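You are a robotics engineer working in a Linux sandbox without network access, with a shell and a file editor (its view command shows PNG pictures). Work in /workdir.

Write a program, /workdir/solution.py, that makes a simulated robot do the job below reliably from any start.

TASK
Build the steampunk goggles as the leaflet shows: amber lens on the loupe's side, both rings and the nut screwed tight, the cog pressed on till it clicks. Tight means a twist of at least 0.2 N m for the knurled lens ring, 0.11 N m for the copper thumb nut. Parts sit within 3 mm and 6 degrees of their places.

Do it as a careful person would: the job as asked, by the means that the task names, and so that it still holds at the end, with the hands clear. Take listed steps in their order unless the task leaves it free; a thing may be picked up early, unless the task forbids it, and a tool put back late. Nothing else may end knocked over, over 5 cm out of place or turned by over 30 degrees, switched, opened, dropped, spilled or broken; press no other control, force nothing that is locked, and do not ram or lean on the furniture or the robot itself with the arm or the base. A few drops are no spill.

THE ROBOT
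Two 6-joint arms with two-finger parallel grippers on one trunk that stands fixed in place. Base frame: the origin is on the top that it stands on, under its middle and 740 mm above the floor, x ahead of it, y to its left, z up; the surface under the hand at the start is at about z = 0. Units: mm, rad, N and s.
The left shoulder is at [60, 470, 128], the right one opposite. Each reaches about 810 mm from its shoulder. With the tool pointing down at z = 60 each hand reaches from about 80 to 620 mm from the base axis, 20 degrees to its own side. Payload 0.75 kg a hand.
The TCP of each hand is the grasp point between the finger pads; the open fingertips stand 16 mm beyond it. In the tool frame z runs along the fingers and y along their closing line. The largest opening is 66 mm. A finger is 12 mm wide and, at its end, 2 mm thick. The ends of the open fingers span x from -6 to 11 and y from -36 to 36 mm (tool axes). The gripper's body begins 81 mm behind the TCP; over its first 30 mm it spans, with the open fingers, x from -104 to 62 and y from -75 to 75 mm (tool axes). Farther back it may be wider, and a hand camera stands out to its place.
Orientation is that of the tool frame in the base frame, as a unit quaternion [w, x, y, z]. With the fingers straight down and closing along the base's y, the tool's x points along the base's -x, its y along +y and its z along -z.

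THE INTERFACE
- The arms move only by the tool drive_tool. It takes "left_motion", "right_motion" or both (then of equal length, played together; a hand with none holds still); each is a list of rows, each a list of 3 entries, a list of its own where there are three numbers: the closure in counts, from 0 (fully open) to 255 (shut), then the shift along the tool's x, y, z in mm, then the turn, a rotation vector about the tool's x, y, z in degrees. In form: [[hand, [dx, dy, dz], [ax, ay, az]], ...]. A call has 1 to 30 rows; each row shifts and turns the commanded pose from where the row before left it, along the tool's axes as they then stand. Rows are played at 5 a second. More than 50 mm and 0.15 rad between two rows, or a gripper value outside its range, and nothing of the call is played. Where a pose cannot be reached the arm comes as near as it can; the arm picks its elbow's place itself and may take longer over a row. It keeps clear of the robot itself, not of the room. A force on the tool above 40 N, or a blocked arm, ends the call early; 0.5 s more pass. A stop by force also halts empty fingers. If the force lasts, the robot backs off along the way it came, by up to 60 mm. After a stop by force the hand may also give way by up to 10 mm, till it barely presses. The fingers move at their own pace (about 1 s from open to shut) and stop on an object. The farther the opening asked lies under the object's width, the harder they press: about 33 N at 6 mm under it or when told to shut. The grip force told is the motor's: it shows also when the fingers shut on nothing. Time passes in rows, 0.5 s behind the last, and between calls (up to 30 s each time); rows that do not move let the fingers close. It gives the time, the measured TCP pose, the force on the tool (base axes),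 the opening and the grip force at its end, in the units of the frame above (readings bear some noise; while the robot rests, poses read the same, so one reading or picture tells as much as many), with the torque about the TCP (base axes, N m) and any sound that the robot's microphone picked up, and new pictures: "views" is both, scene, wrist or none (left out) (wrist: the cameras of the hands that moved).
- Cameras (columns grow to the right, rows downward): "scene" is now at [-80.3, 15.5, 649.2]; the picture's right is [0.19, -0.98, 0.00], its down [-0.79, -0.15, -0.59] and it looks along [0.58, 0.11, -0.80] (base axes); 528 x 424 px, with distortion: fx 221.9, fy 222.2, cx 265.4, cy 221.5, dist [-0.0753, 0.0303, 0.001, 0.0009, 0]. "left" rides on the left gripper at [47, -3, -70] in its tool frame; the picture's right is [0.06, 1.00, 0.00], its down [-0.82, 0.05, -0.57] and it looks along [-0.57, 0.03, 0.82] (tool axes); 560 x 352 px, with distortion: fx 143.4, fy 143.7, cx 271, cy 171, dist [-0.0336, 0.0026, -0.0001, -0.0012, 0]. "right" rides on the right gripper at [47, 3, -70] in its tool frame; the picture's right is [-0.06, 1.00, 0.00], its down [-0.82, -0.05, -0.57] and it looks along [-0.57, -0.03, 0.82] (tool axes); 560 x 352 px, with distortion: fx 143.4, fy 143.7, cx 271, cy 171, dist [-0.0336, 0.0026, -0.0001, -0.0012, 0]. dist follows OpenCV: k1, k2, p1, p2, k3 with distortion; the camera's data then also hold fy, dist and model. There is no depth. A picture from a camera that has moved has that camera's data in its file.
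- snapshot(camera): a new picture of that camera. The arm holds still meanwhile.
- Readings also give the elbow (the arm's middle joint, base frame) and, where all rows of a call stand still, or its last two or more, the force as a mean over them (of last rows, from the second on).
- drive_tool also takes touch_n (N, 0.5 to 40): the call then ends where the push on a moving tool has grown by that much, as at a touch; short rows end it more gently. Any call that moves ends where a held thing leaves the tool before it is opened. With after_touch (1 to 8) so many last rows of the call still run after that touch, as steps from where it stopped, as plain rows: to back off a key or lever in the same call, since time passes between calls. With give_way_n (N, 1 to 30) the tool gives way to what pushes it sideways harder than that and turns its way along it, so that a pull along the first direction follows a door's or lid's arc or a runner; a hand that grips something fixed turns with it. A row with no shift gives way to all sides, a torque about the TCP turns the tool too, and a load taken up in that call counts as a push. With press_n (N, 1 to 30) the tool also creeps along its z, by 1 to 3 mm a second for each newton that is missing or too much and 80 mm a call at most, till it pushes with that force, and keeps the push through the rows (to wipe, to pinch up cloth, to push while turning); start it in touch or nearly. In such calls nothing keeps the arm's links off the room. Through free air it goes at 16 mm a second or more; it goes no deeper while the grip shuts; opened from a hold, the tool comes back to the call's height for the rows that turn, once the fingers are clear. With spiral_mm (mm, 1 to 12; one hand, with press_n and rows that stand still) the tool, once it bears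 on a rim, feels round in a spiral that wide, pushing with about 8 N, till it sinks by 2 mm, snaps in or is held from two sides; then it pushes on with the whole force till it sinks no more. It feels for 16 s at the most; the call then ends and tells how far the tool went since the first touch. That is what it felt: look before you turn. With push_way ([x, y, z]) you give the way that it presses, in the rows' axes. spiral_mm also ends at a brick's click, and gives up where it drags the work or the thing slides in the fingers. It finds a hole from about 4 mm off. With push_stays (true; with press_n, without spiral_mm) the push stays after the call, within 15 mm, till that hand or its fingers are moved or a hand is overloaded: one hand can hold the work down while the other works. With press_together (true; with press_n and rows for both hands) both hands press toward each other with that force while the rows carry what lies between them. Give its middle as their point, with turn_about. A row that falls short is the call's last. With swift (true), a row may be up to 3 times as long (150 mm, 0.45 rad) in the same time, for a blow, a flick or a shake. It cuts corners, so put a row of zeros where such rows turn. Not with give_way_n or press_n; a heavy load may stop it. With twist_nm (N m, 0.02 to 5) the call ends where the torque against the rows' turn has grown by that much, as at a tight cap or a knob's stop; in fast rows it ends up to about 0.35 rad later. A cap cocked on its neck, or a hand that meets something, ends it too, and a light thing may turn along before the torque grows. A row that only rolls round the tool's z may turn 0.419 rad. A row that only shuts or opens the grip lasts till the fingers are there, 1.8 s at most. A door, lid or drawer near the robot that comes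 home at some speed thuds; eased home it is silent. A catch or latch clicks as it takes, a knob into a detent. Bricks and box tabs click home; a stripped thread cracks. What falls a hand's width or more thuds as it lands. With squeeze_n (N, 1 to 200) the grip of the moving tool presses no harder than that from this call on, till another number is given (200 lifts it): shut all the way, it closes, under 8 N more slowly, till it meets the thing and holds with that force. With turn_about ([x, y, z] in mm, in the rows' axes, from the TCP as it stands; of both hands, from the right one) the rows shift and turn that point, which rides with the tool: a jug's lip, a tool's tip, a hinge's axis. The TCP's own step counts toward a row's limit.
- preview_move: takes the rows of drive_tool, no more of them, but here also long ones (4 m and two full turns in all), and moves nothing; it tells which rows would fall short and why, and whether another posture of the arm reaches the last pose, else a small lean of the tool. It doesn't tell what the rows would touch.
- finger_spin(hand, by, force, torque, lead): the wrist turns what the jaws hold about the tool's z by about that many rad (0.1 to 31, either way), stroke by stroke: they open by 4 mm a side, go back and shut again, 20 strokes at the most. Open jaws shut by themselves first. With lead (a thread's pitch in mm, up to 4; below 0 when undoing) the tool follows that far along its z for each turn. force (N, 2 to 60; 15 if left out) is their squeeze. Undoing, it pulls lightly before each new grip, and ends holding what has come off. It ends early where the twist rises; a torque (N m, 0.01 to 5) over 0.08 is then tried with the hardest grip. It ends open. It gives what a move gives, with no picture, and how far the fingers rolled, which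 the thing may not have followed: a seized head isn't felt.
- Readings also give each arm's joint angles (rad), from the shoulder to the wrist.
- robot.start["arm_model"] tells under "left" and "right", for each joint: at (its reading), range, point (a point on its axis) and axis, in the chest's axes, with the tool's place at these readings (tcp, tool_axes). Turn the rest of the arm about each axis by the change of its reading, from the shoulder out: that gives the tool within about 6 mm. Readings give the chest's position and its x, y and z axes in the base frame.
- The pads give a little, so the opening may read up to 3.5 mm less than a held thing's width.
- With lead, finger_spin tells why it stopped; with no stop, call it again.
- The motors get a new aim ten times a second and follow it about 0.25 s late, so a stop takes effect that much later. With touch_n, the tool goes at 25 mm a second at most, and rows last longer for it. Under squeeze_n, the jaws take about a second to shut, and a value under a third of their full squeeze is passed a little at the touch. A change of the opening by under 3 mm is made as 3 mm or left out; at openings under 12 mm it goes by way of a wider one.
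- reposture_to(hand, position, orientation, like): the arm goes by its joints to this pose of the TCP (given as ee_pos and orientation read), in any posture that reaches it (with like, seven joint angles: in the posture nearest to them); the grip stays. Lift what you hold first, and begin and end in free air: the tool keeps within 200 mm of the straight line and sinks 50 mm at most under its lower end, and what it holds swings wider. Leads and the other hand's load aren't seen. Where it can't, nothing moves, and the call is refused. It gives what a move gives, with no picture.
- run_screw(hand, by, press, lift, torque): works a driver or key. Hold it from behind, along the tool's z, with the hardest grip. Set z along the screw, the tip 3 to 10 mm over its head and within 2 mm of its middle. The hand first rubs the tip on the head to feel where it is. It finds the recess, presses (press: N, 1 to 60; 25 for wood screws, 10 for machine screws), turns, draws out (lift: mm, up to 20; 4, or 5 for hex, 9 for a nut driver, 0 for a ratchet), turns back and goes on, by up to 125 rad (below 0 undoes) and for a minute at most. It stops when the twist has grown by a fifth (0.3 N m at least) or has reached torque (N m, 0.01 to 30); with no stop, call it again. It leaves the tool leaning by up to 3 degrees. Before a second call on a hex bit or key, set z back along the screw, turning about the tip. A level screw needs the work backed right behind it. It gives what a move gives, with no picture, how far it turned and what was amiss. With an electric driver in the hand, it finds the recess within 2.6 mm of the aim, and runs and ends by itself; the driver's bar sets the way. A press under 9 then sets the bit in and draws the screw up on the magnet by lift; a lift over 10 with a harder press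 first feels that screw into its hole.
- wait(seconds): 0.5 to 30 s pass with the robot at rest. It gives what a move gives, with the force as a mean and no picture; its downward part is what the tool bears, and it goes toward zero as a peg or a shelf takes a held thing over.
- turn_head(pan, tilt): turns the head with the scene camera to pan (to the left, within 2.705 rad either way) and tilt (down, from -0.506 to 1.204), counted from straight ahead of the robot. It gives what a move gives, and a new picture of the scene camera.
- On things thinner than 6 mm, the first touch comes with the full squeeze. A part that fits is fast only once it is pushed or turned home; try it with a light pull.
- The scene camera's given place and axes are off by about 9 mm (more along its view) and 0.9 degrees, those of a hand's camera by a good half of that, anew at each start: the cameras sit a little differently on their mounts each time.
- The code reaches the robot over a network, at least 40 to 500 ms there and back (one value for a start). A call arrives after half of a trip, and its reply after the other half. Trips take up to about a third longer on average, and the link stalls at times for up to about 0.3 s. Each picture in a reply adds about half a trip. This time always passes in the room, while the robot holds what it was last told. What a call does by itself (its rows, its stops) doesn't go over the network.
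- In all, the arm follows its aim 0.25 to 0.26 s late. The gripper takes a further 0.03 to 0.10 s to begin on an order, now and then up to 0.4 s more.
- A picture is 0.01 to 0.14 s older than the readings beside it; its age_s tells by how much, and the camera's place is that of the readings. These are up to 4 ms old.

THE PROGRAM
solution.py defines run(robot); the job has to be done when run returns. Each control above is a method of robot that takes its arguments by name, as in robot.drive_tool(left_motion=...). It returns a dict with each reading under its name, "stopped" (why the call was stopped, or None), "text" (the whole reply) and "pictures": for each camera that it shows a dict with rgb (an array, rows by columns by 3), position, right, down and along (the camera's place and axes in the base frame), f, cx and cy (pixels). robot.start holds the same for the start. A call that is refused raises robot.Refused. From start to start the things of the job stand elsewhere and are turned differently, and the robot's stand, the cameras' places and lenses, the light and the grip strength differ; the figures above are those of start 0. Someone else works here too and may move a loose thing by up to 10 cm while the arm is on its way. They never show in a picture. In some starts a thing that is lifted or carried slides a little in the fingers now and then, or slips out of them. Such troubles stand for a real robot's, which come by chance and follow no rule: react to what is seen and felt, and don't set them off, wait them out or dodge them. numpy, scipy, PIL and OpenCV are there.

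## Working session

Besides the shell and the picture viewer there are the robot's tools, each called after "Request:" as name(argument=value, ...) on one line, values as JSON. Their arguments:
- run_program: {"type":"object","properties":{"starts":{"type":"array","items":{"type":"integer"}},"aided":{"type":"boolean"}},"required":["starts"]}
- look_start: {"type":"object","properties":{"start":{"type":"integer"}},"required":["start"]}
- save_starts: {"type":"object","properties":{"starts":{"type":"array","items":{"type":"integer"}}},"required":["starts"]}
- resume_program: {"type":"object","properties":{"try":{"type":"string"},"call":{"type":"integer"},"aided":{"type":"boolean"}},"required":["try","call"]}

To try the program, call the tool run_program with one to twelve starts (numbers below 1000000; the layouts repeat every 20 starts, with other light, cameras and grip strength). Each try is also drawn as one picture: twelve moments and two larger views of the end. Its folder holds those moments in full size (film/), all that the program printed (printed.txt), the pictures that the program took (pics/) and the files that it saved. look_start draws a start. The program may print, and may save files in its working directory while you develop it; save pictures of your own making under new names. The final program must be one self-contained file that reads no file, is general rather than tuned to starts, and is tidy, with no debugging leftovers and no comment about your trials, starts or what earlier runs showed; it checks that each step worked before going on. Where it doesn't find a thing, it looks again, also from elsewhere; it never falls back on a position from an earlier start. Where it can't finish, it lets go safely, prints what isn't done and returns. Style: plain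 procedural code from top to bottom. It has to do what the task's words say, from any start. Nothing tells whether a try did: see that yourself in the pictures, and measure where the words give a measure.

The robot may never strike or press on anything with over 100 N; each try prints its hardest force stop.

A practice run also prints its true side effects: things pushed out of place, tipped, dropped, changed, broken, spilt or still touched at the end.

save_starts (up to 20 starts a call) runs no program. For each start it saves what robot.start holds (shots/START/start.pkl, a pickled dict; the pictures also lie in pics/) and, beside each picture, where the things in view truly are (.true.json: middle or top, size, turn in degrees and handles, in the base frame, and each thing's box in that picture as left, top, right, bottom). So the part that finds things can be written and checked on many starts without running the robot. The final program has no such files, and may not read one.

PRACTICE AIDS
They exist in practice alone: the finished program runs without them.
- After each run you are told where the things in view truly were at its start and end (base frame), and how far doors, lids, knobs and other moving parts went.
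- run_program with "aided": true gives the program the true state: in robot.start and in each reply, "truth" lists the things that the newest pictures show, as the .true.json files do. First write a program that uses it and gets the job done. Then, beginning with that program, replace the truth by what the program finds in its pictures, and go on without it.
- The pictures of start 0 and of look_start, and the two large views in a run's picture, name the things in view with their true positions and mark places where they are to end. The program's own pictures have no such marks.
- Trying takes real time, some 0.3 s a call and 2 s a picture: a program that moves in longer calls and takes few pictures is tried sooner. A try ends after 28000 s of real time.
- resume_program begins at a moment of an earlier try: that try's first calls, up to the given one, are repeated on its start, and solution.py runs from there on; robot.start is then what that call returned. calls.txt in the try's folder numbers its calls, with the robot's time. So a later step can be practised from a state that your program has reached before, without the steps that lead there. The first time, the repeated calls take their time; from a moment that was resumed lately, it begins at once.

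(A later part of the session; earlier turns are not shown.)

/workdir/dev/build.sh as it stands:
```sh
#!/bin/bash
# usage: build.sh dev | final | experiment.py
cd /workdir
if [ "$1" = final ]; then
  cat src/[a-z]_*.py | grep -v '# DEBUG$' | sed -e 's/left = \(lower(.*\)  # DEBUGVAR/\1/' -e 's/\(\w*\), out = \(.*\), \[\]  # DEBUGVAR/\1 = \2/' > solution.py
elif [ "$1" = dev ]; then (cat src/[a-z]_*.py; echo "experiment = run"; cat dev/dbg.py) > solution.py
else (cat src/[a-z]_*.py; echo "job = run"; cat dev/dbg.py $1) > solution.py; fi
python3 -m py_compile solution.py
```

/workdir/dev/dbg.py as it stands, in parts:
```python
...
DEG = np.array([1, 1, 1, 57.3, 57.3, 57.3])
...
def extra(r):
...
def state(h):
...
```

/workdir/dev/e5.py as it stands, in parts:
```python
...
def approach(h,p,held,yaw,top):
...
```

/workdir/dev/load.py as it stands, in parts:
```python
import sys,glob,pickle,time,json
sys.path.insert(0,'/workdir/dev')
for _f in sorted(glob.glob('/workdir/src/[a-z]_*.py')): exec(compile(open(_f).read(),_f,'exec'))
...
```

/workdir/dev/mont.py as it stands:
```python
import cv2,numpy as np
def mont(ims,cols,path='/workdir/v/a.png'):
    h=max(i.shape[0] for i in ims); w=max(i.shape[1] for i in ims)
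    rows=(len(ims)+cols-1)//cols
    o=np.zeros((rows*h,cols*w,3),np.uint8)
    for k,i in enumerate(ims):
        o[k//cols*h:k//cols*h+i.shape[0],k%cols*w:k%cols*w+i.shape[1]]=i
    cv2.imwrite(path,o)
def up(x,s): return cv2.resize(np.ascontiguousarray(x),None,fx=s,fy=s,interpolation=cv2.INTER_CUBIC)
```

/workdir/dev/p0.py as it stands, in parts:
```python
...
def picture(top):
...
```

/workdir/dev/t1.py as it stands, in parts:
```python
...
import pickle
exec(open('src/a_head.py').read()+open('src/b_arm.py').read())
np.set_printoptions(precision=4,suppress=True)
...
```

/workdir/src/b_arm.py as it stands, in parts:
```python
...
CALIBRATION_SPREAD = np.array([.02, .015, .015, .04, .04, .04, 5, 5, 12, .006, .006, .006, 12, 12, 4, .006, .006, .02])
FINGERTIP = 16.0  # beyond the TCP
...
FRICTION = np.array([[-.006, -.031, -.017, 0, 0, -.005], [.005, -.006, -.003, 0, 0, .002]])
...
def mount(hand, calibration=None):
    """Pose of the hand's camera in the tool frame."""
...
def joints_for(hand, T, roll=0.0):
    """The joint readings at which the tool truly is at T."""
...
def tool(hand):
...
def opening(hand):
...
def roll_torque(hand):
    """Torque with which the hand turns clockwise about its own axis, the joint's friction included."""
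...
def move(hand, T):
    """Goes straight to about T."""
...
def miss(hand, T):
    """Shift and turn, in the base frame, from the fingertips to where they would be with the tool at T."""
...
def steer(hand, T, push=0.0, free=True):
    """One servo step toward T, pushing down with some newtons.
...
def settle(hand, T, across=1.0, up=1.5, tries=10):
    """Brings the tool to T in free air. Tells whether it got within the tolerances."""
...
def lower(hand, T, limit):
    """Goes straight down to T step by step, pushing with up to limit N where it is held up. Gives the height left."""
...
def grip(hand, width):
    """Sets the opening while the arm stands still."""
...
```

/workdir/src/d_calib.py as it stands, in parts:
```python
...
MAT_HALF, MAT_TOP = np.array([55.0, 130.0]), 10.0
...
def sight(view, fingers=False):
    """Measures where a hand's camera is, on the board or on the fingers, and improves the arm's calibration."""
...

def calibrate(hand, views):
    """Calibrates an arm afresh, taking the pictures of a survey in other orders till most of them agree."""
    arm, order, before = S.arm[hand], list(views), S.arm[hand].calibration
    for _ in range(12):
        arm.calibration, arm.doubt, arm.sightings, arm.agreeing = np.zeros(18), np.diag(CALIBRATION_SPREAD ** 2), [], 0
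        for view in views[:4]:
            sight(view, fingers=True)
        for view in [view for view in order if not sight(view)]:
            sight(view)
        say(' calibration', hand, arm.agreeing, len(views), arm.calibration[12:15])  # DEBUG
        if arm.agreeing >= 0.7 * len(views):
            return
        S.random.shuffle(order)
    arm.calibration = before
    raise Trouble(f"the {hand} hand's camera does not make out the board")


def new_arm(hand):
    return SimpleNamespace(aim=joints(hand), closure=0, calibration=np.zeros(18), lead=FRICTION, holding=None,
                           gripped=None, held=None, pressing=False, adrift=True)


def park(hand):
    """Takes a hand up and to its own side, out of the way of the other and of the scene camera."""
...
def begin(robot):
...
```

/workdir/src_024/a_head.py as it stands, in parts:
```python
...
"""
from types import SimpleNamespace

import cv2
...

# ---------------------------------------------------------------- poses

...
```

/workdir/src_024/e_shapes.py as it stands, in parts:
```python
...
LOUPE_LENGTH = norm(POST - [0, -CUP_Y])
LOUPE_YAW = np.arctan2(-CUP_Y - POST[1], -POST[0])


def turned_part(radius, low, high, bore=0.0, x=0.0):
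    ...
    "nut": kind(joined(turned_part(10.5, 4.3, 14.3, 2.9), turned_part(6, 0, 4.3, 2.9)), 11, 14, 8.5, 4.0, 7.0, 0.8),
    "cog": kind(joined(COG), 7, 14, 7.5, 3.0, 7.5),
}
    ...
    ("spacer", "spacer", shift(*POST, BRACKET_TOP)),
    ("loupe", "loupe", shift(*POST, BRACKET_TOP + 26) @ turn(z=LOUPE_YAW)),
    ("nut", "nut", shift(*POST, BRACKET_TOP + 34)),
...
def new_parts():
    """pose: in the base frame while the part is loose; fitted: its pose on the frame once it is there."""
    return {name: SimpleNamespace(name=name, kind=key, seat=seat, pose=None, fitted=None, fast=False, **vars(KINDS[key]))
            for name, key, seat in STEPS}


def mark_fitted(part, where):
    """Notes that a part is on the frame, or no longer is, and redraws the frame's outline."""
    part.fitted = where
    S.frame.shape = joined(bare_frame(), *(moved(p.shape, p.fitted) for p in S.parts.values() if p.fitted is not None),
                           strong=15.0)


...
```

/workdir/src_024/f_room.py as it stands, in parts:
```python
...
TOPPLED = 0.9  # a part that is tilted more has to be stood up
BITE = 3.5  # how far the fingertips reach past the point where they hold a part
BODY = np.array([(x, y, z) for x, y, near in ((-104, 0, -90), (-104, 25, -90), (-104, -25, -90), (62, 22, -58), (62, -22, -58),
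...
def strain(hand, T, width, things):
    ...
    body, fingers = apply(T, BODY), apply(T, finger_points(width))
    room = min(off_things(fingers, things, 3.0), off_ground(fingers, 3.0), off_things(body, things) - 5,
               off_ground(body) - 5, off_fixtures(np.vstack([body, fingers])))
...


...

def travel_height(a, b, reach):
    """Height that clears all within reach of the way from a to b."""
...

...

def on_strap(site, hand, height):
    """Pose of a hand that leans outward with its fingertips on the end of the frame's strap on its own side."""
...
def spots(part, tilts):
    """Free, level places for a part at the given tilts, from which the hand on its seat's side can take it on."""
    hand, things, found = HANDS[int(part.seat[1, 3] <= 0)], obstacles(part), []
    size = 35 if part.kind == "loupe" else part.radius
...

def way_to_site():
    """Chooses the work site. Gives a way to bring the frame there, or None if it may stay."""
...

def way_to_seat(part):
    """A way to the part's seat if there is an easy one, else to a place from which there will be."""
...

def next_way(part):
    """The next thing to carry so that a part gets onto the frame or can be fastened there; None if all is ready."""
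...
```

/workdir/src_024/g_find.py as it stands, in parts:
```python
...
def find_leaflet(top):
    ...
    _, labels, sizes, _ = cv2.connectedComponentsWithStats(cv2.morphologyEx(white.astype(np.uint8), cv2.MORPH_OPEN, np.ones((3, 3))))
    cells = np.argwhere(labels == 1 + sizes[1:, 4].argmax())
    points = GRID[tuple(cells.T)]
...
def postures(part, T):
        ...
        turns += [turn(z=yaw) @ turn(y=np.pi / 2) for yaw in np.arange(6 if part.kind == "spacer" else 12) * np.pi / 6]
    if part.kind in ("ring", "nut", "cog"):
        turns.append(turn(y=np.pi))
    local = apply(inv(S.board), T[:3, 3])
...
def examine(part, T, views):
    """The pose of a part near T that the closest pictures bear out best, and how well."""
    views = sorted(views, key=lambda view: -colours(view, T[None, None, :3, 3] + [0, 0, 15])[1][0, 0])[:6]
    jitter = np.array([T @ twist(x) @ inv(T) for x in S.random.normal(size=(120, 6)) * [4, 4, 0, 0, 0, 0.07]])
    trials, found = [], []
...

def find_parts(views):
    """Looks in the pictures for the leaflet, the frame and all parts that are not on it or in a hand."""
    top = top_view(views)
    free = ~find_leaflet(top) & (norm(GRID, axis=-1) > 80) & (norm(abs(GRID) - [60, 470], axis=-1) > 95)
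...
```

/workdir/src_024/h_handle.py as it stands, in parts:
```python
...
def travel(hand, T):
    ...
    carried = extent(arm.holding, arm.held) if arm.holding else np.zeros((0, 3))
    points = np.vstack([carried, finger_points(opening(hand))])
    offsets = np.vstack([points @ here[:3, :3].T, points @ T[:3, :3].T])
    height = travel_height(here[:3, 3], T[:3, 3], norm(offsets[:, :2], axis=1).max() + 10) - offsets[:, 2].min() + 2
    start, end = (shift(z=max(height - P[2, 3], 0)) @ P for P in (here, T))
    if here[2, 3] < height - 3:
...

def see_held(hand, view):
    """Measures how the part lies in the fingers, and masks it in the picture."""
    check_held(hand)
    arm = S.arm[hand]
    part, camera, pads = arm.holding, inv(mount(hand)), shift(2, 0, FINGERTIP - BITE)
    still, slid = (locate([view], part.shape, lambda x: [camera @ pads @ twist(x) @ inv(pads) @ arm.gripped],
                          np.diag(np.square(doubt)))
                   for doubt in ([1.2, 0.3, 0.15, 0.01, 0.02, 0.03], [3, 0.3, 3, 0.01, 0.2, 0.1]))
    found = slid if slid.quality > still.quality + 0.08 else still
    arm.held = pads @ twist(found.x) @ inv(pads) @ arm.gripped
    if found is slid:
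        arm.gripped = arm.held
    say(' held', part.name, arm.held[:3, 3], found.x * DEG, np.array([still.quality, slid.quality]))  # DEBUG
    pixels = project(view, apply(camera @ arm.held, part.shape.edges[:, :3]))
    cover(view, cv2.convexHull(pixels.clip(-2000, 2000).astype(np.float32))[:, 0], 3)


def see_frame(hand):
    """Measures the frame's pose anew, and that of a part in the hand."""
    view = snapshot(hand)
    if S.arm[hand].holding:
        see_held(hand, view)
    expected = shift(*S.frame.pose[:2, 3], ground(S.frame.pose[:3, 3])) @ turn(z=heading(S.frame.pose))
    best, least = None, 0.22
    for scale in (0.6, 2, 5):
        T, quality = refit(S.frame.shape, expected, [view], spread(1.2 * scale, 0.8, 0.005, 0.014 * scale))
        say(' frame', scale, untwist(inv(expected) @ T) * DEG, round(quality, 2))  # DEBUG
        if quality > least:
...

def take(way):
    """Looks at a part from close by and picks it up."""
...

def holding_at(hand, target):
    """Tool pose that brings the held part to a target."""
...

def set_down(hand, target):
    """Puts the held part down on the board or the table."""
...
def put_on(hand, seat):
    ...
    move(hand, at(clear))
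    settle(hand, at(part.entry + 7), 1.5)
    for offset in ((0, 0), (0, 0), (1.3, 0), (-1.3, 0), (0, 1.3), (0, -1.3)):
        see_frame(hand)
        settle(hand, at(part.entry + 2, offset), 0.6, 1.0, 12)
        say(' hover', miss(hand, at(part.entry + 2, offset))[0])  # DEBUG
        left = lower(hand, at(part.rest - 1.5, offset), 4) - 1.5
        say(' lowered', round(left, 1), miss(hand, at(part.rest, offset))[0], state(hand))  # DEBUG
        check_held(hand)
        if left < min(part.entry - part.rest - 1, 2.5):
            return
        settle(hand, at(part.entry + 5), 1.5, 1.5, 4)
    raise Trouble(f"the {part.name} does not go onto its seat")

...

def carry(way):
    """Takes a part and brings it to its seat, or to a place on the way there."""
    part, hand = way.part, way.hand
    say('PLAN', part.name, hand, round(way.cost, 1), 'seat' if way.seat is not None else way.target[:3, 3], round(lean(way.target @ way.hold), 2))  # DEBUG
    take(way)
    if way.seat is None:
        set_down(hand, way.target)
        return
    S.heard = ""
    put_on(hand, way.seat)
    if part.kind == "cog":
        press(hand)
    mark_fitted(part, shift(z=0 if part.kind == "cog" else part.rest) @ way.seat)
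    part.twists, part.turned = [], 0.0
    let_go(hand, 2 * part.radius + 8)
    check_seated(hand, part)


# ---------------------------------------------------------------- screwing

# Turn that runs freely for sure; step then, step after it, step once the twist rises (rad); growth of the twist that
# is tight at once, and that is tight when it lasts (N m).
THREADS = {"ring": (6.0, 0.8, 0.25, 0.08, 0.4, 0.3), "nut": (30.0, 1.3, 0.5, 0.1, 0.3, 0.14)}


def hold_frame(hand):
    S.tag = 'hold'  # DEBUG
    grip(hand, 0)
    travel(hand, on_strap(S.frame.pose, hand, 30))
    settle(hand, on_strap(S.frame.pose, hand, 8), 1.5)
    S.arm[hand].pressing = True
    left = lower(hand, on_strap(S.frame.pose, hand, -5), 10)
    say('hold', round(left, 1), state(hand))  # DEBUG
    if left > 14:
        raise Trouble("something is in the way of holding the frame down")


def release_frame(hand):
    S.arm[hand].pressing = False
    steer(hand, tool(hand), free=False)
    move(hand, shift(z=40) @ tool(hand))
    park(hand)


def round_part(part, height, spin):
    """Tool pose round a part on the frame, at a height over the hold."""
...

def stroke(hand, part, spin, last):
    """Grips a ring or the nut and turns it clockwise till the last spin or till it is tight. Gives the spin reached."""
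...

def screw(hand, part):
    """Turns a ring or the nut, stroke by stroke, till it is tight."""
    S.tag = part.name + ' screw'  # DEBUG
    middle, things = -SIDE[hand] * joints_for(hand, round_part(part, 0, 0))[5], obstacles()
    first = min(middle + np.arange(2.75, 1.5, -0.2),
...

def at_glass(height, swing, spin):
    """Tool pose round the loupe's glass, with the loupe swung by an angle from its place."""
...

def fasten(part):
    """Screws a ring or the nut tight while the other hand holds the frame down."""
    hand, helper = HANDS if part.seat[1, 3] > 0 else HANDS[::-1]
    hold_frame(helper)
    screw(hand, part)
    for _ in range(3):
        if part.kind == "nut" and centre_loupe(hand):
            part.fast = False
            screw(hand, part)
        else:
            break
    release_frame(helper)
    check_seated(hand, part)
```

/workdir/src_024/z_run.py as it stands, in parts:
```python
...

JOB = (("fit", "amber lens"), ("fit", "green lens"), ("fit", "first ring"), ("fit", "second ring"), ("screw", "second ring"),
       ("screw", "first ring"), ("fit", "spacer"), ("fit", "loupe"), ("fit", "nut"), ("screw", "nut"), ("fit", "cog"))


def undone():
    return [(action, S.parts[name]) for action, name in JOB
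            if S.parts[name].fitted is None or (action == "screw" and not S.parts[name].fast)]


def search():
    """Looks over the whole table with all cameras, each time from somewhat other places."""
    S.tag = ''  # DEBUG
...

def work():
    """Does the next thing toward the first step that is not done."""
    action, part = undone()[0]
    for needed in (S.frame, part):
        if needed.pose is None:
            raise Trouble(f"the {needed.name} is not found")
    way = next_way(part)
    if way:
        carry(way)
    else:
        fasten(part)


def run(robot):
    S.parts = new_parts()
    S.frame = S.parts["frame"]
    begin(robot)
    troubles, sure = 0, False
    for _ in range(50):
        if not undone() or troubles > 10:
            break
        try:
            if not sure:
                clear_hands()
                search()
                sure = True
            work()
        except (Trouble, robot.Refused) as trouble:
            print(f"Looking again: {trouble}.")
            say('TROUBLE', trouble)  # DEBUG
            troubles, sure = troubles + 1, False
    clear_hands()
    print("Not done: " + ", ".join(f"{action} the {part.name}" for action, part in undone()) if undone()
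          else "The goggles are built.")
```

```bash
cd /workdir && cat > dev/ed.py <<'EOF'
def sub(path, old, new):
    path='/workdir/src/'+path
    s=open(path).read()
    assert s.count(old)==1, (path, s.count(old), old[:70])
    open(path,'w').write(s.replace(old,new))
def between(path, start, end, new):
    path='/workdir/src/'+path
    s=open(path).read(); a=s.index(start); b=s.index(end,a) if end else len(s)
    open(path,'w').write(s[:a]+new+s[b:])
EOF
python3 - <<'EOF'
import sys; sys.path.insert(0,'/workdir/dev')
from ed import *
between('d_calib.py','def calibrate','def new_arm','''def calibrate(hand, views):
    """Calibrates an arm afresh, taking the pictures of a survey in other orders till they agree."""
    arm, order = S.arm[hand], list(views)
    best = dict(vars(arm), agreeing=0)
    for _ in range(8):
        arm.calibration, arm.doubt, arm.sightings, arm.agreeing = np.zeros(18), np.diag(CALIBRATION_SPREAD ** 2), [], 0
        for view in views[:4]:
            sight(view, fingers=True)
        for view in [view for view in order if not sight(view)]:
            sight(view)
        say(' calibration', hand, arm.agreeing, len(views), arm.calibration[12:15])  # DEBUG
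        if arm.agreeing > max(best["agreeing"], len(views) / 2):
            best = dict(vars(arm))
        if arm.agreeing >= len(views) - 1:
            break
        S.random.shuffle(order)
    vars(arm).update(best)
    if not arm.agreeing:
        raise Trouble(f"the {hand} hand's camera does not make out the board")


''')
sub('g_find.py','''    if part.kind in ("ring", "nut", "cog"):
''','''    if part.kind == "nut":
        turns += [turn(z=yaw) @ turn(y=0.76) for yaw in np.arange(12) * np.pi / 6]
    if part.kind in ("ring", "nut", "cog"):
''')
sub('g_find.py','''    views = sorted(views, key=lambda view: -colours(view, T[None, None, :3, 3] + [0, 0, 15])[1][0, 0])[:6]
''','''    sharpness = np.array([colours(view, T[None, None, :3, 3] + [0, 0, 15])[1][0, 0] for view in views])
    views = [views[k] for k in np.argsort(-sharpness)[:6] if sharpness[k] > 0]
    if len(views) < 2:
        return T, 0.0
''')
EOF
cat > dev/r4.py <<'EOF'
# posture check on the two close looks of each take
exec(open('/workdir/dev/load.py').read())
import re
say=lambda *a: None
for run in sorted(glob.glob(f'runs/{sys.argv[1]}_*')):
    d=pickle.load(open(f'{run}/log.pkl','rb'))
    for k,v in d['state'].items(): setattr(S,k,v)
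    L=d['log']; clocks=np.array([e['reply']['clock'] for e in L])
    for l in open(run+'/debug.txt'):
        m=re.match(r'(\d+)s (spacer|nut|cog) seen .*\] (\S+)',l)
        if not m: continue
        i=int(abs(clocks-float(m[1])).argmin()); V=[]
        for e in L[i-1:i+1]:
            S.reply=e['reply']; S.arm[e['hand']].calibration=L[i+1]['calibration'] if L[i+1]['hand']==e['hand'] else e['calibration']; V.append(make_view(e['picture'],e['hand']))
        part=S.parts[m[2]]; tip=apply(V[1].tool,[2,0,FINGERTIP-BITE+part.height-part.hold+BITE+12]); res=[]
        P=postures(part,shift(*tip[:2])); t0=time.time()
        for tl in sorted(set(round(tilt(p),2) for p in P)):
            keep=postures; postures=lambda part,T:[p for p in P if round(tilt(p),2)==tl]
            T,q=examine(part,shift(*tip[:2]),V); postures=keep
            res.append(f"{np.degrees(tl):.0f}>{np.degrees(tilt(T)):.0f}:{q:.2f}")
        print(run[-3:],m[1],m[2],m[3],*res,flush=True)
EOF
python3 dev/r4.py 024
```

```text
200 1003 spacer 0.47 0>3:0.31 90>89:0.42
200 1049 spacer 0.69 0>6:0.43 90>91:0.64
201 568 spacer 0.64 0>3:0.67 90>91:0.25
201 771 nut 0.56 0>1:0.27 8>6:0.25 15>14:0.29 23>25:0.28 33>35:0.32 44>42:0.28 90>90:0.52 180>177:0.03
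201 815 nut 0.56 0>1:0.56 44>38:0.37 90>89:0.23 180>178:0.34
201 1118 cog 0.36 0>2:0.37 90>91:0.26 180>178:0.27
201 1224 cog 0.3 0>2:0.27 90>91:0.26 180>179:0.18
201 1317 cog 0.42 0>2:0.41 90>93:0.24 180>178:0.34
201 1485 cog 0.4 0>1:0.40 90>90:0.26 180>178:0.34
201 1643 cog 0.33 0>0:0.33 90>92:0.26 180>177:0.28
201 1743 cog 0.37 0>1:0.38 90>89:0.24 180>179:0.29
203 631 spacer 0.8 0>1:0.80 90>88:0.23
203 753 nut 0.61 0>3:0.63 8>5:0.53 15>9:0.50 23>18:0.36 33>31:0.30 44>42:0.34 90>86:0.24 180>177:0.31
203 1269 cog 0.44 0>2:0.49 8>7:0.45 15>15:0.40 23>21:0.39 33>35:0.41 90>87:0.24 180>179:0.39
203 1306 cog 0.52 0>0:0.52 90>92:0.27 180>179:0.42
205 609 spacer 0.72 0>1:0.72 90>93:0.23
205 727 nut 0.68 0>1:0.69 44>40:0.38 90>91:0.21 180>177:0.38
205 1056 cog 0.59 0>2:0.62 90>89:0.33 180>178:0.48
205 1150 cog 0.56 0>2:0.56 90>92:0.32 180>178:0.45
207 647 cog 0.53 0>2:0.54 90>91:0.33 180>178:0.36
207 687 spacer 0.58 0>1:0.58 8>4:0.54 15>12:0.45 23>19:0.34 33>29:0.25 90>90:0.27
207 821 nut 0.67 0>1:0.67 8>3:0.68 15>6:0.64 23>18:0.45 33>27:0.37 44>37:0.45 90>88:0.33 180>175:0.35
207 1421 cog 0.59 0>1:0.58 90>88:0.34 180>180:0.45
213 224 spacer 0.06 0>3:0.07 90>89:0.04
213 669 spacer 0.76 0>0:0.76 90>89:0.32
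213 781 nut 0.57 0>2:0.57 44>44:0.37 90>89:0.23 180>174:0.32
213 1297 cog 0.44 0>3:0.44 90>92:0.33 180>177:0.26
216 570 spacer 0.69 0>0:0.70 8>1:0.67 15>12:0.45 23>16:0.40 33>32:0.27 90>87:0.22
216 677 nut 0.61 0>3:0.27 8>6:0.28 15>19:0.27 23>25:0.32 33>34:0.34 44>43:0.29 90>90:0.58 180>177:0.05
216 714 nut 0.53 0>2:0.52 44>40:0.63 90>90:0.26 180>178:0.25
219 616 spacer 0.55 0>2:0.41 8>8:0.32 15>10:0.29 23>23:0.23 33>33:0.19 90>90:0.34
219 728 nut 0.6 0>1:0.44 8>14:0.45 15>21:0.56 23>23:0.58 33>30:0.51 44>38:0.38 90>91:0.26 180>179:0.15
219 1151 cog 0.47 0>1:0.49 90>89:0.30 180>178:0.37
```

```bash
cd /workdir && python3 - <<'EOF'
import sys; sys.path.insert(0,'/workdir/dev')
from ed import *
# ---- shapes
sub('e_shapes.py','''LOUPE_YAW = np.arctan2(-CUP_Y - POST[1], -POST[0])
''','''LOUPE_YAW = np.arctan2(-CUP_Y - POST[1], -POST[0])
LOUPE_LEAD = 0.025  # tightening the nut drags the loupe clockwise, so it is set a little the other way
''')
sub('e_shapes.py','turn(z=LOUPE_YAW)),','turn(z=LOUPE_YAW + LOUPE_LEAD)),')
sub('e_shapes.py','kind(joined(COG), 7, 14, 7.5, 3.0, 7.5)','kind(joined(COG), 7, 14, 8.5, 3.0, 7.5)')
sub('e_shapes.py','''    """pose: in the base frame while the part is loose; fitted: its pose on the frame once it is there."""
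    return {name: SimpleNamespace(name=name, kind=key, seat=seat, pose=None, fitted=None, fast=False, **vars(KINDS[key]))
            for name, key, seat in STEPS}
''','''    """pose: in the base frame while the part is loose; fitted: its pose on the frame once it is there."""
    return {name: SimpleNamespace(name=name, kind=key, seat=seat, pose=None, fitted=None, fast=False, turned=0.0,
                                  twists=[], eased=0, **vars(KINDS[key])) for name, key, seat in STEPS}
''')
sub('e_shapes.py','''    part.fitted = where
''','''    part.fitted = where
    if where is None:
        part.fast, part.turned, part.twists = False, 0.0, []
''')
# ---- room
sub('f_room.py','off_things(body, things) - 5,','off_things(body, things + [0, 0, 14, 5]),')
between('f_room.py','def travel_height','# ------','''def travel_height(a, b, offsets):
    """Height of the TCP at which points at offsets from it clear everything on the way from a to b."""
    things = obstacles(*(arm.holding for arm in S.arm.values()))
    span = (b - a)[:2]
    along = np.clip((things[:, :2] - a[:2]) @ span / max(span @ span, 1e-6), 0, 1)
    beside = norm(things[:, :2] - a[:2] - along[:, None] * span, axis=1) - things[:, 2]
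    near = beside[:, None] < norm(offsets[:, :2], axis=1) + 30
    floor = (30 if norm(span) > 60 else MAT_TOP) - offsets[:, 2].min()
    return (things[:, 3:] - offsets[:, 2])[near].max(initial=floor) + 16


''')
between('f_room.py','def way_to_site','def way_to_seat','''def workable(part):
    """Whether the hands reach what a part's step needs, with the frame where it is."""
    hand, helper = hands_for(part)
    things = obstacles(*S.parts.values())
    held = not part.pitch or strain(helper, on_strap(S.frame.pose, helper, 2), 0, things) < np.inf
    return held and strain(hand, hand_down(apply(S.frame.pose @ part.seat, [0, 0, 20]), -SIDE[hand]), 0, things) < 3


def way_to_site(part):
    """Chooses the work site. Gives a way to bring the frame there, or None if it may stay."""
    S.site = S.frame.pose
    stay = site_strain(S.site) - 1.5
    if stay < 2 or (workable(part) and any(other.fitted is not None for other in S.parts.values())):
        return None
    way = plan(S.frame, sorted((site for site in ((T, site_strain(T)) for T in sites()) if site[1] < stay),
                               key=lambda site: site[1]))
    if way:
        S.site = way.target
    elif not workable(part):
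        raise Trouble("the frame cannot be brought to where both hands reach it")
    return way


''')
sub('f_room.py','''def on_strap(site''','''def hands_for(part):
    """The hand on the side of a part's seat, and the other one."""
    return HANDS if part.seat[1, 3] > 0 else HANDS[::-1]


def on_strap(site''')
sub('f_room.py','HANDS[int(part.seat[1, 3] <= 0)], obstacles(part), []','hands_for(part)[0], obstacles(part), []')
between('f_room.py','def next_way',None,'''def way_to_drag(part):
    """A way to draw a part toward the middle of the board with shut fingertips."""
    things, own, ways = obstacles(part), columns(part, part.pose), []
    top = apply(part.pose, [LOUPE_LENGTH if part.kind == "loupe" else 0, 0, part.height])
    for bearing in np.radians(np.arange(0, 360, 30)):
        pull = shift(DRAG * np.cos(bearing), DRAG * np.sin(bearing))
        across, along = abs(apply(inv(S.board) @ pull, top)[:2])
        if gap(np.column_stack([apply(pull, own[:, :3])[:, :2], own[:, 2:]]), things) > 3:
            for hand, yaw, pitch in product(HANDS, np.radians(np.arange(0, 360, 30)), (0, -0.3, 0.3, -0.6, 0.6)):
                T = shift(*top + pull[:3, 3] / 7) @ turn(z=yaw) @ turn(y=pitch) @ hand_down([0, 0, FINGERTIP]) @ shift(-2.5)
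                cost = strain(hand, T, 0, things) + strain(hand, pull @ T, 0, things) + (across + max(along - 200, 0)) / 5
                ways.append(SimpleNamespace(cost=cost, part=part, hand=hand, hold=None, start=T, target=pull @ T))
    return min((way for way in ways if way.cost < np.inf), key=lambda way: way.cost, default=None)


def next_way(part):
    """The next thing to move so that a part gets onto the frame or can be fastened there; None if all is ready."""
    way = way_to_site(part)
    hindering = hindrances(S.site)
    if hindering:
        part, way = hindering[0], way_aside(hindering[0])
    elif way or part.fitted is not None:
        return way
    else:
        way = way_to_seat(part)
    neighbours = sorted((p for p in loose_parts() if p is not part and p is not S.frame),
                        key=lambda p: gap(columns(p, p.pose), columns(part, part.pose)))
    for neighbour in neighbours[:1]:
        if way is None and gap(columns(neighbour, neighbour.pose), columns(part, part.pose)) < 40:
            way = way_aside(neighbour)
    way = way or way_to_drag(part)
    if way is None:
        raise Trouble(f"no hand can take the {part.name} where it lies")
    return way
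''')
sub('f_room.py','''BITE = 3.5''','''DRAG = 35.0  # how far a part is drawn that cannot be taken where it lies
BITE = 3.5''')
sub('a_head.py','from types import SimpleNamespace\n','from itertools import product\nfrom types import SimpleNamespace\n')
# ---- finding
sub('g_find.py','''    cells = np.argwhere(labels''','''    if len(sizes) < 2:
        raise Trouble("the leaflet is not found")
    cells = np.argwhere(labels''')
# ---- handling
H='h_handle.py'
sub(H,'''    points = np.vstack([carried, finger_points(opening(hand))])
    offsets = np.vstack([points @ here[:3, :3].T, points @ T[:3, :3].T])
    height = travel_height(here[:3, 3], T[:3, 3], norm(offsets[:, :2], axis=1).max() + 10) - offsets[:, 2].min() + 2
''','''    points = np.vstack([carried, finger_points(opening(hand)), BODY])
    height = travel_height(here[:3, 3], T[:3, 3], np.vstack([points @ here[:3, :3].T, points @ T[:3, :3].T]))
''')
between(H,'def see_held','def see_frame','''def see_held(hand, view):
    """Measures whether the part has slid down in the fingers, and masks it in the picture.

    The shiny cog shows too little of its outline for that.
    """
    check_held(hand)
    arm = S.arm[hand]
    part, camera, pads = arm.holding, inv(mount(hand)), shift(2, 0, FINGERTIP - BITE)
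    down = unit(-view.tool[2, :3] * [1, 0, 1])
    doubt = np.diag(np.square([0.6, 0.3, 0.4, 0.01, 0.08 if part is S.frame else 0.01, 0.05]))

    def slid(length, x):
        return shift(*down * length) @ pads @ twist(x) @ inv(pads) @ arm.gripped
    best, out = 0.2, []  # DEBUGVAR
    for length in () if part.kind == "cog" else (0, 3, 4.5, 6):
        found = locate([view], part.shape, lambda x: [camera @ slid(length, x)], doubt, 60, 1)
        out.append(f"{found.quality:.2f}/{found.surprise:.0f}")  # DEBUG
        if found.surprise < 20 and found.quality * (0.75 if length else 1) > best:
            best, arm.held = found.quality * (0.75 if length else 1), slid(length, found.x)
    say(' held', part.name, untwist(inv(pads) @ arm.held @ inv(arm.gripped) @ pads) * DEG, *out)  # DEBUG
    if norm((arm.held - arm.gripped)[:3, 3]) > 2.5:
        arm.gripped = arm.held
    pixels = project(view, apply(camera @ arm.held, part.shape.edges[:, :3]))
    cover(view, cv2.convexHull(pixels.clip(-2000, 2000).astype(np.float32))[:, 0], 3)


''')
between(H,'def take(way)','def holding_at','''def approach(way):
    """Brings the open hand over a part and measures its pose from there. Tells whether it lies as was thought."""
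    part, hand = way.part, way.hand
    S.tag = part.name + ' take'  # DEBUG
    above = part.pose @ way.hold @ shift(z=-(part.height - part.hold + BITE + 12))
    grip(hand, wide(part))
    travel(hand, aside(hand, shift(z=10) @ above))
    views = [look(hand)]
    settle(hand, above, 2.0, 2.0, 3)
    views.append(look(hand))
    update_view(views[0])
    doubt = spread(3, 0.8, 0.02, 0.05) if tilt(part.pose) < 0.03 else spread(2.5, 2, 0.07, 0.05)
    T, quality = refit(part.shape, part.pose, views, doubt, 300, 4)
    say(part.name, 'seen', untwist(inv(part.pose) @ T) * DEG, round(quality, 2))  # DEBUG
    if part.kind in ("spacer", "nut", "cog"):
        other, merit = examine(part, shift(*apply(T, [0, 0, part.height / 2])[:2]), views)
        if merit > max(quality + 0.05, 0.4) and abs(tilt(other) - tilt(T)) > 0.4:
            say(' POSTURE', round(np.degrees(tilt(other))), round(merit, 2))  # DEBUG
            part.pose = levelled(part, other)
            return False
    if quality < (0.24 if part is S.frame else 0.27):
        raise Trouble(f"the {part.name} is not where it was")
    part.pose = levelled(part, T) if tilt(T) > TOPPLED else T
    return True


def take(way):
    """Picks up the part under the hand."""
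    part, hand, hold, arm = way.part, way.hand, way.hold, S.arm[way.hand]
    settle(hand, part.pose @ hold @ shift(z=-(part.height - part.hold + BITE + 4)), 1.0)
    settle(hand, part.pose @ hold, 1.0, 0.8, 6)
    if norm(miss(hand, part.pose @ hold)[0]) > 3.5:
        raise Trouble(f"the fingers do not get round the {part.name}")
    gripped = inv(tool(hand)) @ part.pose
    arm.held = arm.gripped = shift(y=-apply(gripped @ hold, [2, 0, FINGERTIP - BITE])[1]) @ gripped
    grip(hand, 0)
    say(' gripped', miss(hand, part.pose @ hold)[0], state(hand))  # DEBUG
    if not -2 < opening(hand) + 1.3 - 2 * part.radius < (6 if part is S.frame else 1.6):
        raise Trouble(f"the fingers missed the {part.name}")
    arm.holding = part
    move(hand, shift(z=16) @ tool(hand))
    see_held(hand, snapshot(hand))


''')
sub(H,'''    settle(hand, at(part.entry + 7), 1.5)
''','''    settle(hand, at(part.entry + 8), 1.5)
''')
sub(H,'''        settle(hand, at(part.entry + 2, offset), 0.6, 1.0, 12)
        say(' hover', miss(hand, at(part.entry + 2, offset))[0])  # DEBUG
''','''        settle(hand, at(part.entry + 3, offset), 0.6, 1.0, 12)
        say(' hover', miss(hand, at(part.entry + 3, offset))[0])  # DEBUG
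''')
sub(H,'''        if left < min(part.entry - part.rest - 1, 2.5):
            return
        settle(hand, at(part.entry + 5), 1.5, 1.5, 4)
''','''        if left < min(0.63 * (part.entry - part.rest), 6):
            return
        settle(hand, at(part.entry + 7), 1.5, 1.5, 4)
''')
between(H,'def carry(way)','# ------','''def carry(way):
    """Takes a part and brings it to its seat, or to a place on the way there."""
    part, hand = way.part, way.hand
    say('PLAN', part.name, hand, round(way.cost, 1), 'seat' if way.seat is not None else way.target[:3, 3], round(lean(way.target @ way.hold), 2))  # DEBUG
    if not approach(way):
        return
    take(way)
    if way.seat is None:
        set_down(hand, way.target)
        return
    S.heard = ""
    put_on(hand, way.seat)
    if part.kind == "cog":
        press(hand)
    mark_fitted(part, shift(z=0 if part.kind == "cog" else part.rest) @ way.seat)
    let_go(hand, 2 * part.radius + 8)
    check_seated(hand, part)


def drag(way):
    """Draws a part along under the shut fingertips."""
    hand = way.hand
    S.tag = way.part.name + ' drag'  # DEBUG
    say('DRAG', way.part.name, hand, round(way.cost, 1), way.start[:3, 3], way.target[:3, 3], round(lean(way.start), 2))  # DEBUG
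    grip(hand, 0)
    travel(hand, shift(z=20) @ way.start)
    settle(hand, shift(z=10) @ way.start, 1.5)
    snapshot(hand)  # DEBUG
    left = lower(hand, shift(z=-14) @ way.start, 3)  # DEBUGVAR
    say(' pressed', round(left - 14, 1), state(hand))  # DEBUG
    snapshot(hand)  # DEBUG
    for share in np.linspace(0.1, 1, 10):
        T = shift(*share * (way.target - way.start)[:3, 3]) @ way.start
        if steer(hand, shift(z=tool(hand)[2, 3] - T[2, 3]) @ T, 3, free=False):
            break
        say('  drag', miss(hand, T)[0], state(hand))  # DEBUG
    snapshot(hand)  # DEBUG
    lift_off(hand)
    S.sure = False


''')
between(H,'def release_frame','def round_part','''def release_frame(hand):
    S.arm[hand].pressing = False
    lift_off(hand)
    park(hand)


''')
sub(H,'''def set_down(hand, target):''','''def lift_off(hand):
    """Raises fingertips that press on something."""
    steer(hand, tool(hand), free=False)
    move(hand, shift(z=40) @ tool(hand))


def set_down(hand, target):''')
between(H,'def stroke(','def screw(','''def grip_round(hand, part, spin):
    """Shuts the fingers on a ring or the nut on the frame."""
    settle(hand, round_part(part, 0, spin), 0.8, 0.8, 6)
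    grip(hand, 0)
    say(' regrip', miss(hand, round_part(part, 0, spin))[0], state(hand))  # DEBUG
    if opening(hand) < 2 * part.radius - 7:
        mark_fitted(part, None)
    if abs(opening(hand) + 1.3 - 2 * part.radius) > 3:
        raise Trouble(f"the fingers missed the {part.name}")


def twist_to(hand, part, spin, push):
    T = round_part(part, 0, spin)
    early = steer(hand, shift(z=tool(hand)[2, 3] - T[2, 3]) @ T, push, free=False)
    if early:
        raise Trouble(f"the {hand} hand was held up on the {part.name}: {early}")


def note_turn(part):
    sunk = part.rest if part.fast else min(part.turned * part.pitch / (2 * np.pi), part.rest)
    mark_fitted(part, shift(z=part.rest - sunk) @ part.seat)


def stroke(hand, part, spin, last):
    """Grips a ring or the nut and turns it clockwise till the last spin or till it is tight."""
    free_run, long, short, careful, tight, lasting = THREADS[part.kind]
    grip_round(hand, part, spin)
    grown, out = np.zeros(4), []  # DEBUGVAR
    while spin > last + 0.05 and not part.fast:
        step = min(careful if grown[-1] > 0.07 else long if part.turned + long <= free_run + 0.5 else short, spin - last)
        spin, part.turned = spin - step, part.turned + step
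        twist_to(hand, part, spin, 3)
        part.twists.append(roll_torque(hand))
        if len(part.twists) > 4:
            grown = np.array(part.twists[-4:]) - np.percentile(part.twists, 40)
        part.fast = grown[-1] > tight or (grown.min() > 0.09 and grown.mean() > lasting)
        out.append(f"{part.turned:.1f}:{part.twists[-1]:.2f}" + ''.join(extra(S.reply)))  # DEBUG
    say(' stroke', ' '.join(out), miss(hand, round_part(part, 0, spin))[0])  # DEBUG
    note_turn(part)


def middle_spin(hand, part):
    """The spin round a part on the frame at which the wrist can turn equally far both ways."""
    return -SIDE[hand] * joints_for(hand, round_part(part, 0, 0))[5]


def ease(hand, part, angle):
    """Turns a ring or the nut back by an angle."""
    S.tag = part.name + ' ease'  # DEBUG
    say('EASE', part.name, angle)  # DEBUG
    spin = middle_spin(hand, part) - angle / 2
    grip(hand, wide(part))
    travel(hand, round_part(part, part.height + 6, spin))
    see_frame(hand)
    settle(hand, round_part(part, part.height, spin), 1.0, 2.0)
    grip_round(hand, part, spin)
    part.fast, part.turned, part.twists, part.eased = False, max(part.turned - angle, 0), part.twists[:-8], part.eased + 1
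    for back in np.linspace(0, angle, 7)[1:]:
        twist_to(hand, part, spin + back, 0)
        say('  back', round(back, 2), round(roll_torque(hand), 2))  # DEBUG
    note_turn(part)
    let_go(hand, 2 * part.radius + 5)


''')
sub(H,'middle, things = -SIDE[hand] * joints_for(hand, round_part(part, 0, 0))[5], obstacles()','middle, things = middle_spin(hand, part), obstacles()')
between(H,'def at_glass',None,'''def fasten(part):
    """Screws a ring or the nut tight while the other hand holds the frame down; backs it off once if it binds early."""
    hand, helper = hands_for(part)
    hold_frame(helper)
    screw(hand, part)
    if part.turned < THREADS[part.kind][0] and not part.eased:
        ease(hand, part, min(part.turned + 0.7, 4.5))
        screw(hand, part)
    release_frame(helper)
    check_seated(hand, part)


# ---------------------------------------------------------------- the loupe's swing

def at_glass(height, swing, spin):
    """Tool pose round the loupe's glass, with the loupe swung by an angle from its seat."""
    return S.frame.pose @ S.parts["loupe"].seat @ turn(z=swing) @ grasp([LOUPE_LENGTH, 0, 6 + height], spin, pad=2.5)


def see_loupe(hand, spin):
    """How far the loupe is swung from its seat."""
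    loupe = S.parts["loupe"]
    S.tag = 'loupe centre'  # DEBUG
    grip(hand, 50)
    travel(hand, at_glass(22, 0, spin))
    view = see_frame(hand)
    T, quality = refit(loupe.shape, S.frame.pose @ loupe.seat, [view], spread(0.5, 0.8, 0.01, 0.15), 400)
    swing = np.arctan2(*apply(inv(S.frame.pose @ loupe.seat) @ T, [LOUPE_LENGTH, 0, 0])[1::-1])
    say(' loupe', round(np.degrees(swing + LOUPE_LEAD), 1), untwist(inv(S.frame.pose @ loupe.seat) @ T) * DEG, round(quality, 2))  # DEBUG
    if quality < 0.25:
        raise Trouble("the loupe is not seen over the amber lens")
    mark_fitted(loupe, loupe.seat @ turn(z=swing))
    return swing


def swing_loupe(hand, spin):
    """Takes the loose loupe by its glass and swings it to its seat."""
    swing, aim = see_loupe(hand, spin), 0.0
    grip(hand, 44)
    settle(hand, at_glass(10, swing, spin), 1.0, 2.0)
    settle(hand, at_glass(0, swing, spin), 0.8, 0.8, 6)
    grip(hand, 0)
    for _ in range(8):
        steer(hand, at_glass(0, aim, spin), free=False)
        left = np.arctan2(*apply(inv(S.frame.pose @ S.parts["loupe"].seat) @ tool(hand), [2.5, 0, FINGERTIP])[1::-1])
        say('  swing', round(np.degrees(aim), 1), round(np.degrees(left), 1), state(hand))  # DEBUG
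        if abs(left) < 0.012:
            break
        aim -= np.clip(0.7 * left, -0.03, 0.03)
    mark_fitted(S.parts["loupe"], S.parts["loupe"].seat)
    let_go(hand, 44)


def centre(loupe):
    """Checks that the clamped loupe's glass is over the amber lens; if not, eases the nut and swings it there."""
    (hand, helper), nut = hands_for(loupe), S.parts["nut"]
    spin = min((0, np.pi), key=lambda way: strain(hand, at_glass(0, 0, way), 46, obstacles()))
    loupe.fast = abs(see_loupe(hand, spin) + LOUPE_LEAD) < min(0.045 + 0.012 * nut.eased, 0.085)
    if not loupe.fast:
        hold_frame(helper)
        ease(hand, nut, 1.5)
        swing_loupe(hand, spin)
        screw(hand, nut)
        release_frame(helper)
''')
between('z_run.py','JOB =','def search','''JOB = (("fit", "amber lens"), ("fit", "green lens"), ("fit", "first ring"), ("fit", "second ring"), ("screw", "second ring"),
       ("screw", "first ring"), ("fit", "spacer"), ("fit", "loupe"), ("fit", "nut"), ("screw", "nut"), ("centre", "loupe"),
       ("fit", "cog"))


def undone():
    return [(action, S.parts[name]) for action, name in JOB
            if S.parts[name].fitted is None or (action != "fit" and not S.parts[name].fast)]


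''')
sub('z_run.py','''    find_parts(views)
''','''    find_parts(views)
    S.sure = True
''')
between('z_run.py','def work',None,'''def work():
    """Does the next thing toward the first step that is not done."""
    action, part = undone()[0]
    if S.frame.pose is None or (part.pose is None and part.fitted is None):
        raise Trouble(f"the {'frame' if S.frame.pose is None else part.name} is not found")
    way = next_way(part)
    if way:
        (drag if way.hold is None else carry)(way)
    else:
        (fasten if action == "screw" else centre)(part)


def attempt(step):
    """Runs a step; where it does not work, the table has to be looked over again."""
    try:
        step()
        return True
    except (Trouble, S.robot.Refused, np.linalg.LinAlgError) as trouble:
        print(f"Trouble: {trouble}.")
        say('TROUBLE', trouble)  # DEBUG
        S.sure, S.troubles = False, S.troubles + 1
        for arm in S.arm.values():
            arm.lead = FRICTION
        return False


def run(robot):
    begin(robot)
    S.parts = new_parts()
    S.frame, S.sure, S.troubles = S.parts["frame"], False, 0
    for _ in range(70):
        if not undone() or S.troubles > 12:
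            break
        if S.sure:
            attempt(work)
        elif attempt(clear_hands):
            attempt(search)
    any(attempt(clear_hands) for _ in range(3))
    print("Not done: " + ", ".join(f"{action} the {part.name}" for action, part in undone()) if undone()
          else "The goggles are built.")
''')
EOF
cat dev/p15.py; dev/build.sh dev
```

```text
exec(open('/workdir/dev/load.py').read())
import sys
def hy(T): return round(np.degrees(heading(-T)))
for n in map(int,sys.argv[1:]):
    S.parts=new_parts(); S.frame=S.parts['frame']
    S.board,S.leaflet,P,S.arm=pickle.load(open(f'cache/found{n}.pkl','rb'))
    for k,p in S.parts.items(): p.pose=levelled(p,P[k]) if tilt(P[k])>.9 else P[k]
    out=[]; t0=time.time()
    try:
      for name,_,_ in STEPS[1:]:
        p=S.parts[name]
        for k in range(8):
            w=next_way(p); q=w.part
            out.append(f"{q.name[:3]}.{w.hand[0]}{w.cost:.1f}"+(f"p{lean(w.target@w.hold):.1f}" if lean(w.target@w.hold)>.05 else '')+('' if w.seat is not None else f"->({w.target[0,3]:.0f},{w.target[1,3]:.0f},{np.degrees(heading(w.target)):.0f},t{tilt(w.target):.1f})"))
            if w.seat is not None: mark_fitted(q,w.seat); break
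            q.pose=w.target if tilt(w.target)>.9 or tilt(w.target)<.01 else rested(q,shift(*w.target[:3,3]))
    except Trouble as e: out.append('!!'+str(e))
    print(n,' '.join(out),round(time.time()-t0),flush=True)
```

```bash
cd /workdir && python3 - <<'EOF'
import sys; sys.path.insert(0,'/workdir/dev')
from ed import *
sub('f_room.py','    elif not workable(part):\n','    elif stay == np.inf and not workable(part):\n')
s=open('dev/p15.py').read()
s=s.replace("            out.append(f\"{q.name[:3]}.{w.hand[0]}","            if w.hold is None:\n                out.append(f'DRAG {q.name} {w.hand} {w.cost:.1f} {w.start[:3,3]} {w.target[:3,3]} {lean(w.start):.1f}'); q.pose=rested(q,shift(*(w.target-w.start)[:3,3]*.6)@shift(*q.pose[:3,3])@turn(z=heading(q.pose))); continue\n            out.append(f\"{q.name[:3]}.{w.hand[0]}")
open('dev/p15.py','w').write(s)
EOF
(python3 dev/p15.py 108 100 101 102 103 104 105 106 107 109 > /tmp/a.txt &  python3 dev/p15.py 110 111 112 113 114 115 116 117 118 119 > /tmp/b.txt; wait); cat /tmp/a.txt /tmp/b.txt
```

```text
108 fra.l4.6->(241,28,0,t0.0) amb.l1.7 gre.r1.4 fir.l1.4p0.2 sec.l0.1 spa.r0.1 DRAG loupe right 15.4 [ 136.14 -213.25   29.72] [ 171.14 -213.25   29.72] 0.3 lou.r1.4 nut.r0.1 cog.r0.6 3
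100 fra.l4.3->(228,44,0,t0.0) amb.l3.9p0.4 gre.r1.8 fir.l0.1 sec.l1.2p0.2 spa.r3.2->(281,9,-45,t1.6) spa.r4.9p0.9->(292,-2,135,t0.2) spa.r0.2 lou.r2.7p0.2 nut.r0.0 cog.r0.6 5
101 fra.r5.3->(267,12,0,t0.0) amb.l1.0 gre.l1.0 fir.l1.6p0.2 sec.l0.5 spa.l1.7p0.2 lou.r0.7 nut.r4.3p0.6->(350,-2,90,t0.2) nut.r0.1 cog.r0.9 3
102 amb.l1.0 gre.r1.2 fir.l0.2 sec.l0.1 spa.r0.1 lou.r0.8 nut.r0.1 cog.r1.0 1
103 fra.l5.5->(293,28,0,t0.0) amb.l1.0 gre.l1.9 fir.l0.3 sec.l0.5 spa.r0.1 lou.r1.9p0.2 nut.r0.1 cog.r1.1 2
104 fra.r5.1->(280,-4,0,t0.0) amb.l1.1 gre.l1.2 fir.l0.3 sec.l0.1 spa.r0.1 lou.r3.4p0.4 nut.r0.1 cog.r0.5 2
105 amb.l1.0 gre.l0.9 fir.l0.2 sec.l3.2p0.4 spa.r1.7p0.2 lou.r0.6 nut.r0.0 cog.l1.6p0.2 1
106 fra.r5.0->(280,28,0,t0.0) amb.l1.0 gre.l0.9 fir.l0.9 sec.l0.7 spa.r0.1 lou.r0.9 nut.r0.0 cog.r1.2 2
107 fra.r5.0->(241,28,0,t0.0) amb.l4.0p0.4 gre.l0.9 fir.l0.8 sec.l0.4 spa.l0.3 lou.r0.6 nut.r0.1 cog.r0.9 2
109 gre.l1.4->(320,160,0,t0.0) fra.l5.1->(228,28,0,t0.0) amb.l2.7p0.2 gre.l0.9 fir.l0.1 sec.l3.5p0.4 spa.r0.1 lou.r0.6 nut.r0.1 cog.r1.8p0.2 1
110 fra.l4.2->(241,12,0,t0.0) amb.l1.0 gre.r1.6 fir.l0.9 sec.l1.3p0.2 spa.r0.2 lou.r0.5 nut.r0.1 cog.r0.8 2
111 fra.r4.7->(241,12,0,t0.0) amb.l1.0 gre.l0.9 fir.l0.2 sec.l0.6 spa.r0.1 lou.r0.3 nut.r1.0 cog.r0.5 2
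112 fra.l4.8->(215,44,0,t0.0) amb.l2.5p0.2 gre.l1.2 fir.l1.6p0.2 sec.l0.6 spa.r0.1 lou.r1.2 nut.r0.0 cog.r2.1p0.2 1
113 gre.l1.1->(230,200,0,t0.0) fra.r5.2->(215,12,0,t0.0) amb.l1.0 gre.l0.9 fir.l0.6 sec.l5.7p0.6 spa.r0.1 lou.r1.1 nut.r0.2 cog.r3.6p0.4 2
114 fra.r5.5->(293,12,0,t0.0) amb.l1.2 gre.r1.9 fir.l0.4 sec.l1.7p0.2 spa.l2.0p0.2 lou.r0.6 nut.r0.1 cog.r0.6 2
115 fra.l4.5->(228,28,0,t0.0) amb.l1.0 gre.l0.9 fir.l1.8p0.2 sec.l0.5 spa.r0.1 lou.r4.0p0.4 nut.r0.0 cog.r0.7 2
116 fra.r4.6->(228,28,0,t0.0) amb.l1.0 gre.l2.0 fir.l0.2 sec.l0.1 spa.r0.3 lou.r0.6 nut.r6.7p0.8->(172,-200,180,t0.2) nut.r0.0 cog.r4.1p0.4->(290,-80,45,t0.0) cog.r0.8 3
117 fra.r5.5->(215,-4,0,t0.0) amb.l1.0 gre.l1.0 fir.l0.7 sec.l0.1 spa.r0.1 lou.r0.6 nut.r0.0 cog.r0.5 2
118 fra.r4.6->(241,28,0,t0.0) amb.l1.0 gre.l1.8 fir.l0.7 sec.l0.1 spa.r0.1 lou.r0.8 nut.r0.2 cog.r0.7 2
119 fra.l4.7->(254,12,0,t0.0) amb.l1.1 gre.l1.8 fir.l0.6 sec.l3.7p0.4 spa.r0.1 lou.r6.3p0.6 nut.r1.5 cog.r0.5 2
```

```bash
cd /workdir && cat > dev/x6.py <<'EOF'
def experiment(robot):
    begin(robot); S.parts = new_parts(); S.frame = S.parts["frame"]; S.sure, S.troubles = False, 0
    clear_hands(); search()
    drag(way_to_drag(S.parts['loupe']))
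    clear_hands(); search()
    p = S.parts['loupe']
    w = plan(p, spots(p, [0])); say('way', w and w.cost)
    carry(w)
    clear_hands()
EOF
dev/build.sh dev/x6.py
```

```text
(no output)
```

Request:
run_program(starts=[8])

```text
start 8: the program ran to its end; ended at 206 s after 128 calls; force stops 0; side effects: none; picture: runs/025_start8/film.png
truly, at the start (base frame, mm): goggle frame middle [270.0, -25.0, 37.0], turned 35.0 degrees; green goggle lens middle [317.0, -178.0, 14.0], turned -31.0 degrees; amber goggle lens middle [170.0, 105.0, 14.0], turned -90.0 degrees; black loupe spacer middle [346.0, -272.0, 13.0], turned -110.0 degrees; swing loupe middle [115.0, -198.0, 10.0], turned -85.0 degrees; knurled lens ring middle [317.0, 158.0, 16.0], turned 106.0 degrees; knurled lens ring middle [126.0, 248.0, 12.0], turned -47.0 degrees; copper thumb nut middle [260.0, -372.0, 16.0], turned -17.0 degrees; silver brow cog middle [199.0, -243.0, 16.0], turned 74.0 degrees; goggles leaflet middle [521.0, -130.0, 133.0], turned -90.0 degrees; goggles project board middle [220.0, -75.0, 11.0], turned -90.0 degrees
truly, at the end (base frame, mm): goggle frame middle [270.0, -25.0, 37.0], turned 35.0 degrees; green goggle lens middle [317.0, -178.0, 14.0], turned -31.0 degrees; amber goggle lens middle [170.0, 105.0, 14.0], turned -90.0 degrees; black loupe spacer middle [346.0, -272.0, 13.0], turned -110.0 degrees; swing loupe middle [141.0, -198.0, 13.0], turned -77.0 degrees; knurled lens ring middle [317.0, 158.0, 16.0], turned 106.0 degrees; knurled lens ring middle [126.0, 248.0, 12.0], turned -47.0 degrees; copper thumb nut middle [260.0, -372.0, 16.0], turned -17.0 degrees; silver brow cog middle [199.0, -243.0, 16.0], turned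 74.0 degrees; art brush middle [525.0, 599.0, 126.0], turned -162.0 degrees; art brush middle [532.0, 590.0, 125.0], turned -176.0 degrees; tall glass middle [547.0, 603.0, 75.0], turned 90.0 degrees; goggles leaflet middle [521.0, -130.0, 133.0], turned -90.0 degrees; goggles project board middle [220.0, -75.0, 11.0], turned -90.0 degrees
Traceback (most recent call last):
  File "solution.py", line 1865, in run
    experiment(robot)
    ~~~~~~~~~~^^^^^^^
  File "solution.py", line 1876, in experiment
    w = plan(p, spots(p, [0])); say('way', w and w.cost)
                ~~~~~^^^^^^^^
  File "solution.py", line 1005, in spots
    onward = np.inf if in_the_way(part, T[0], S.site) else min(
                                              ^^^^^^
AttributeError: 'types.SimpleNamespace' object has no attribute 'site'
```

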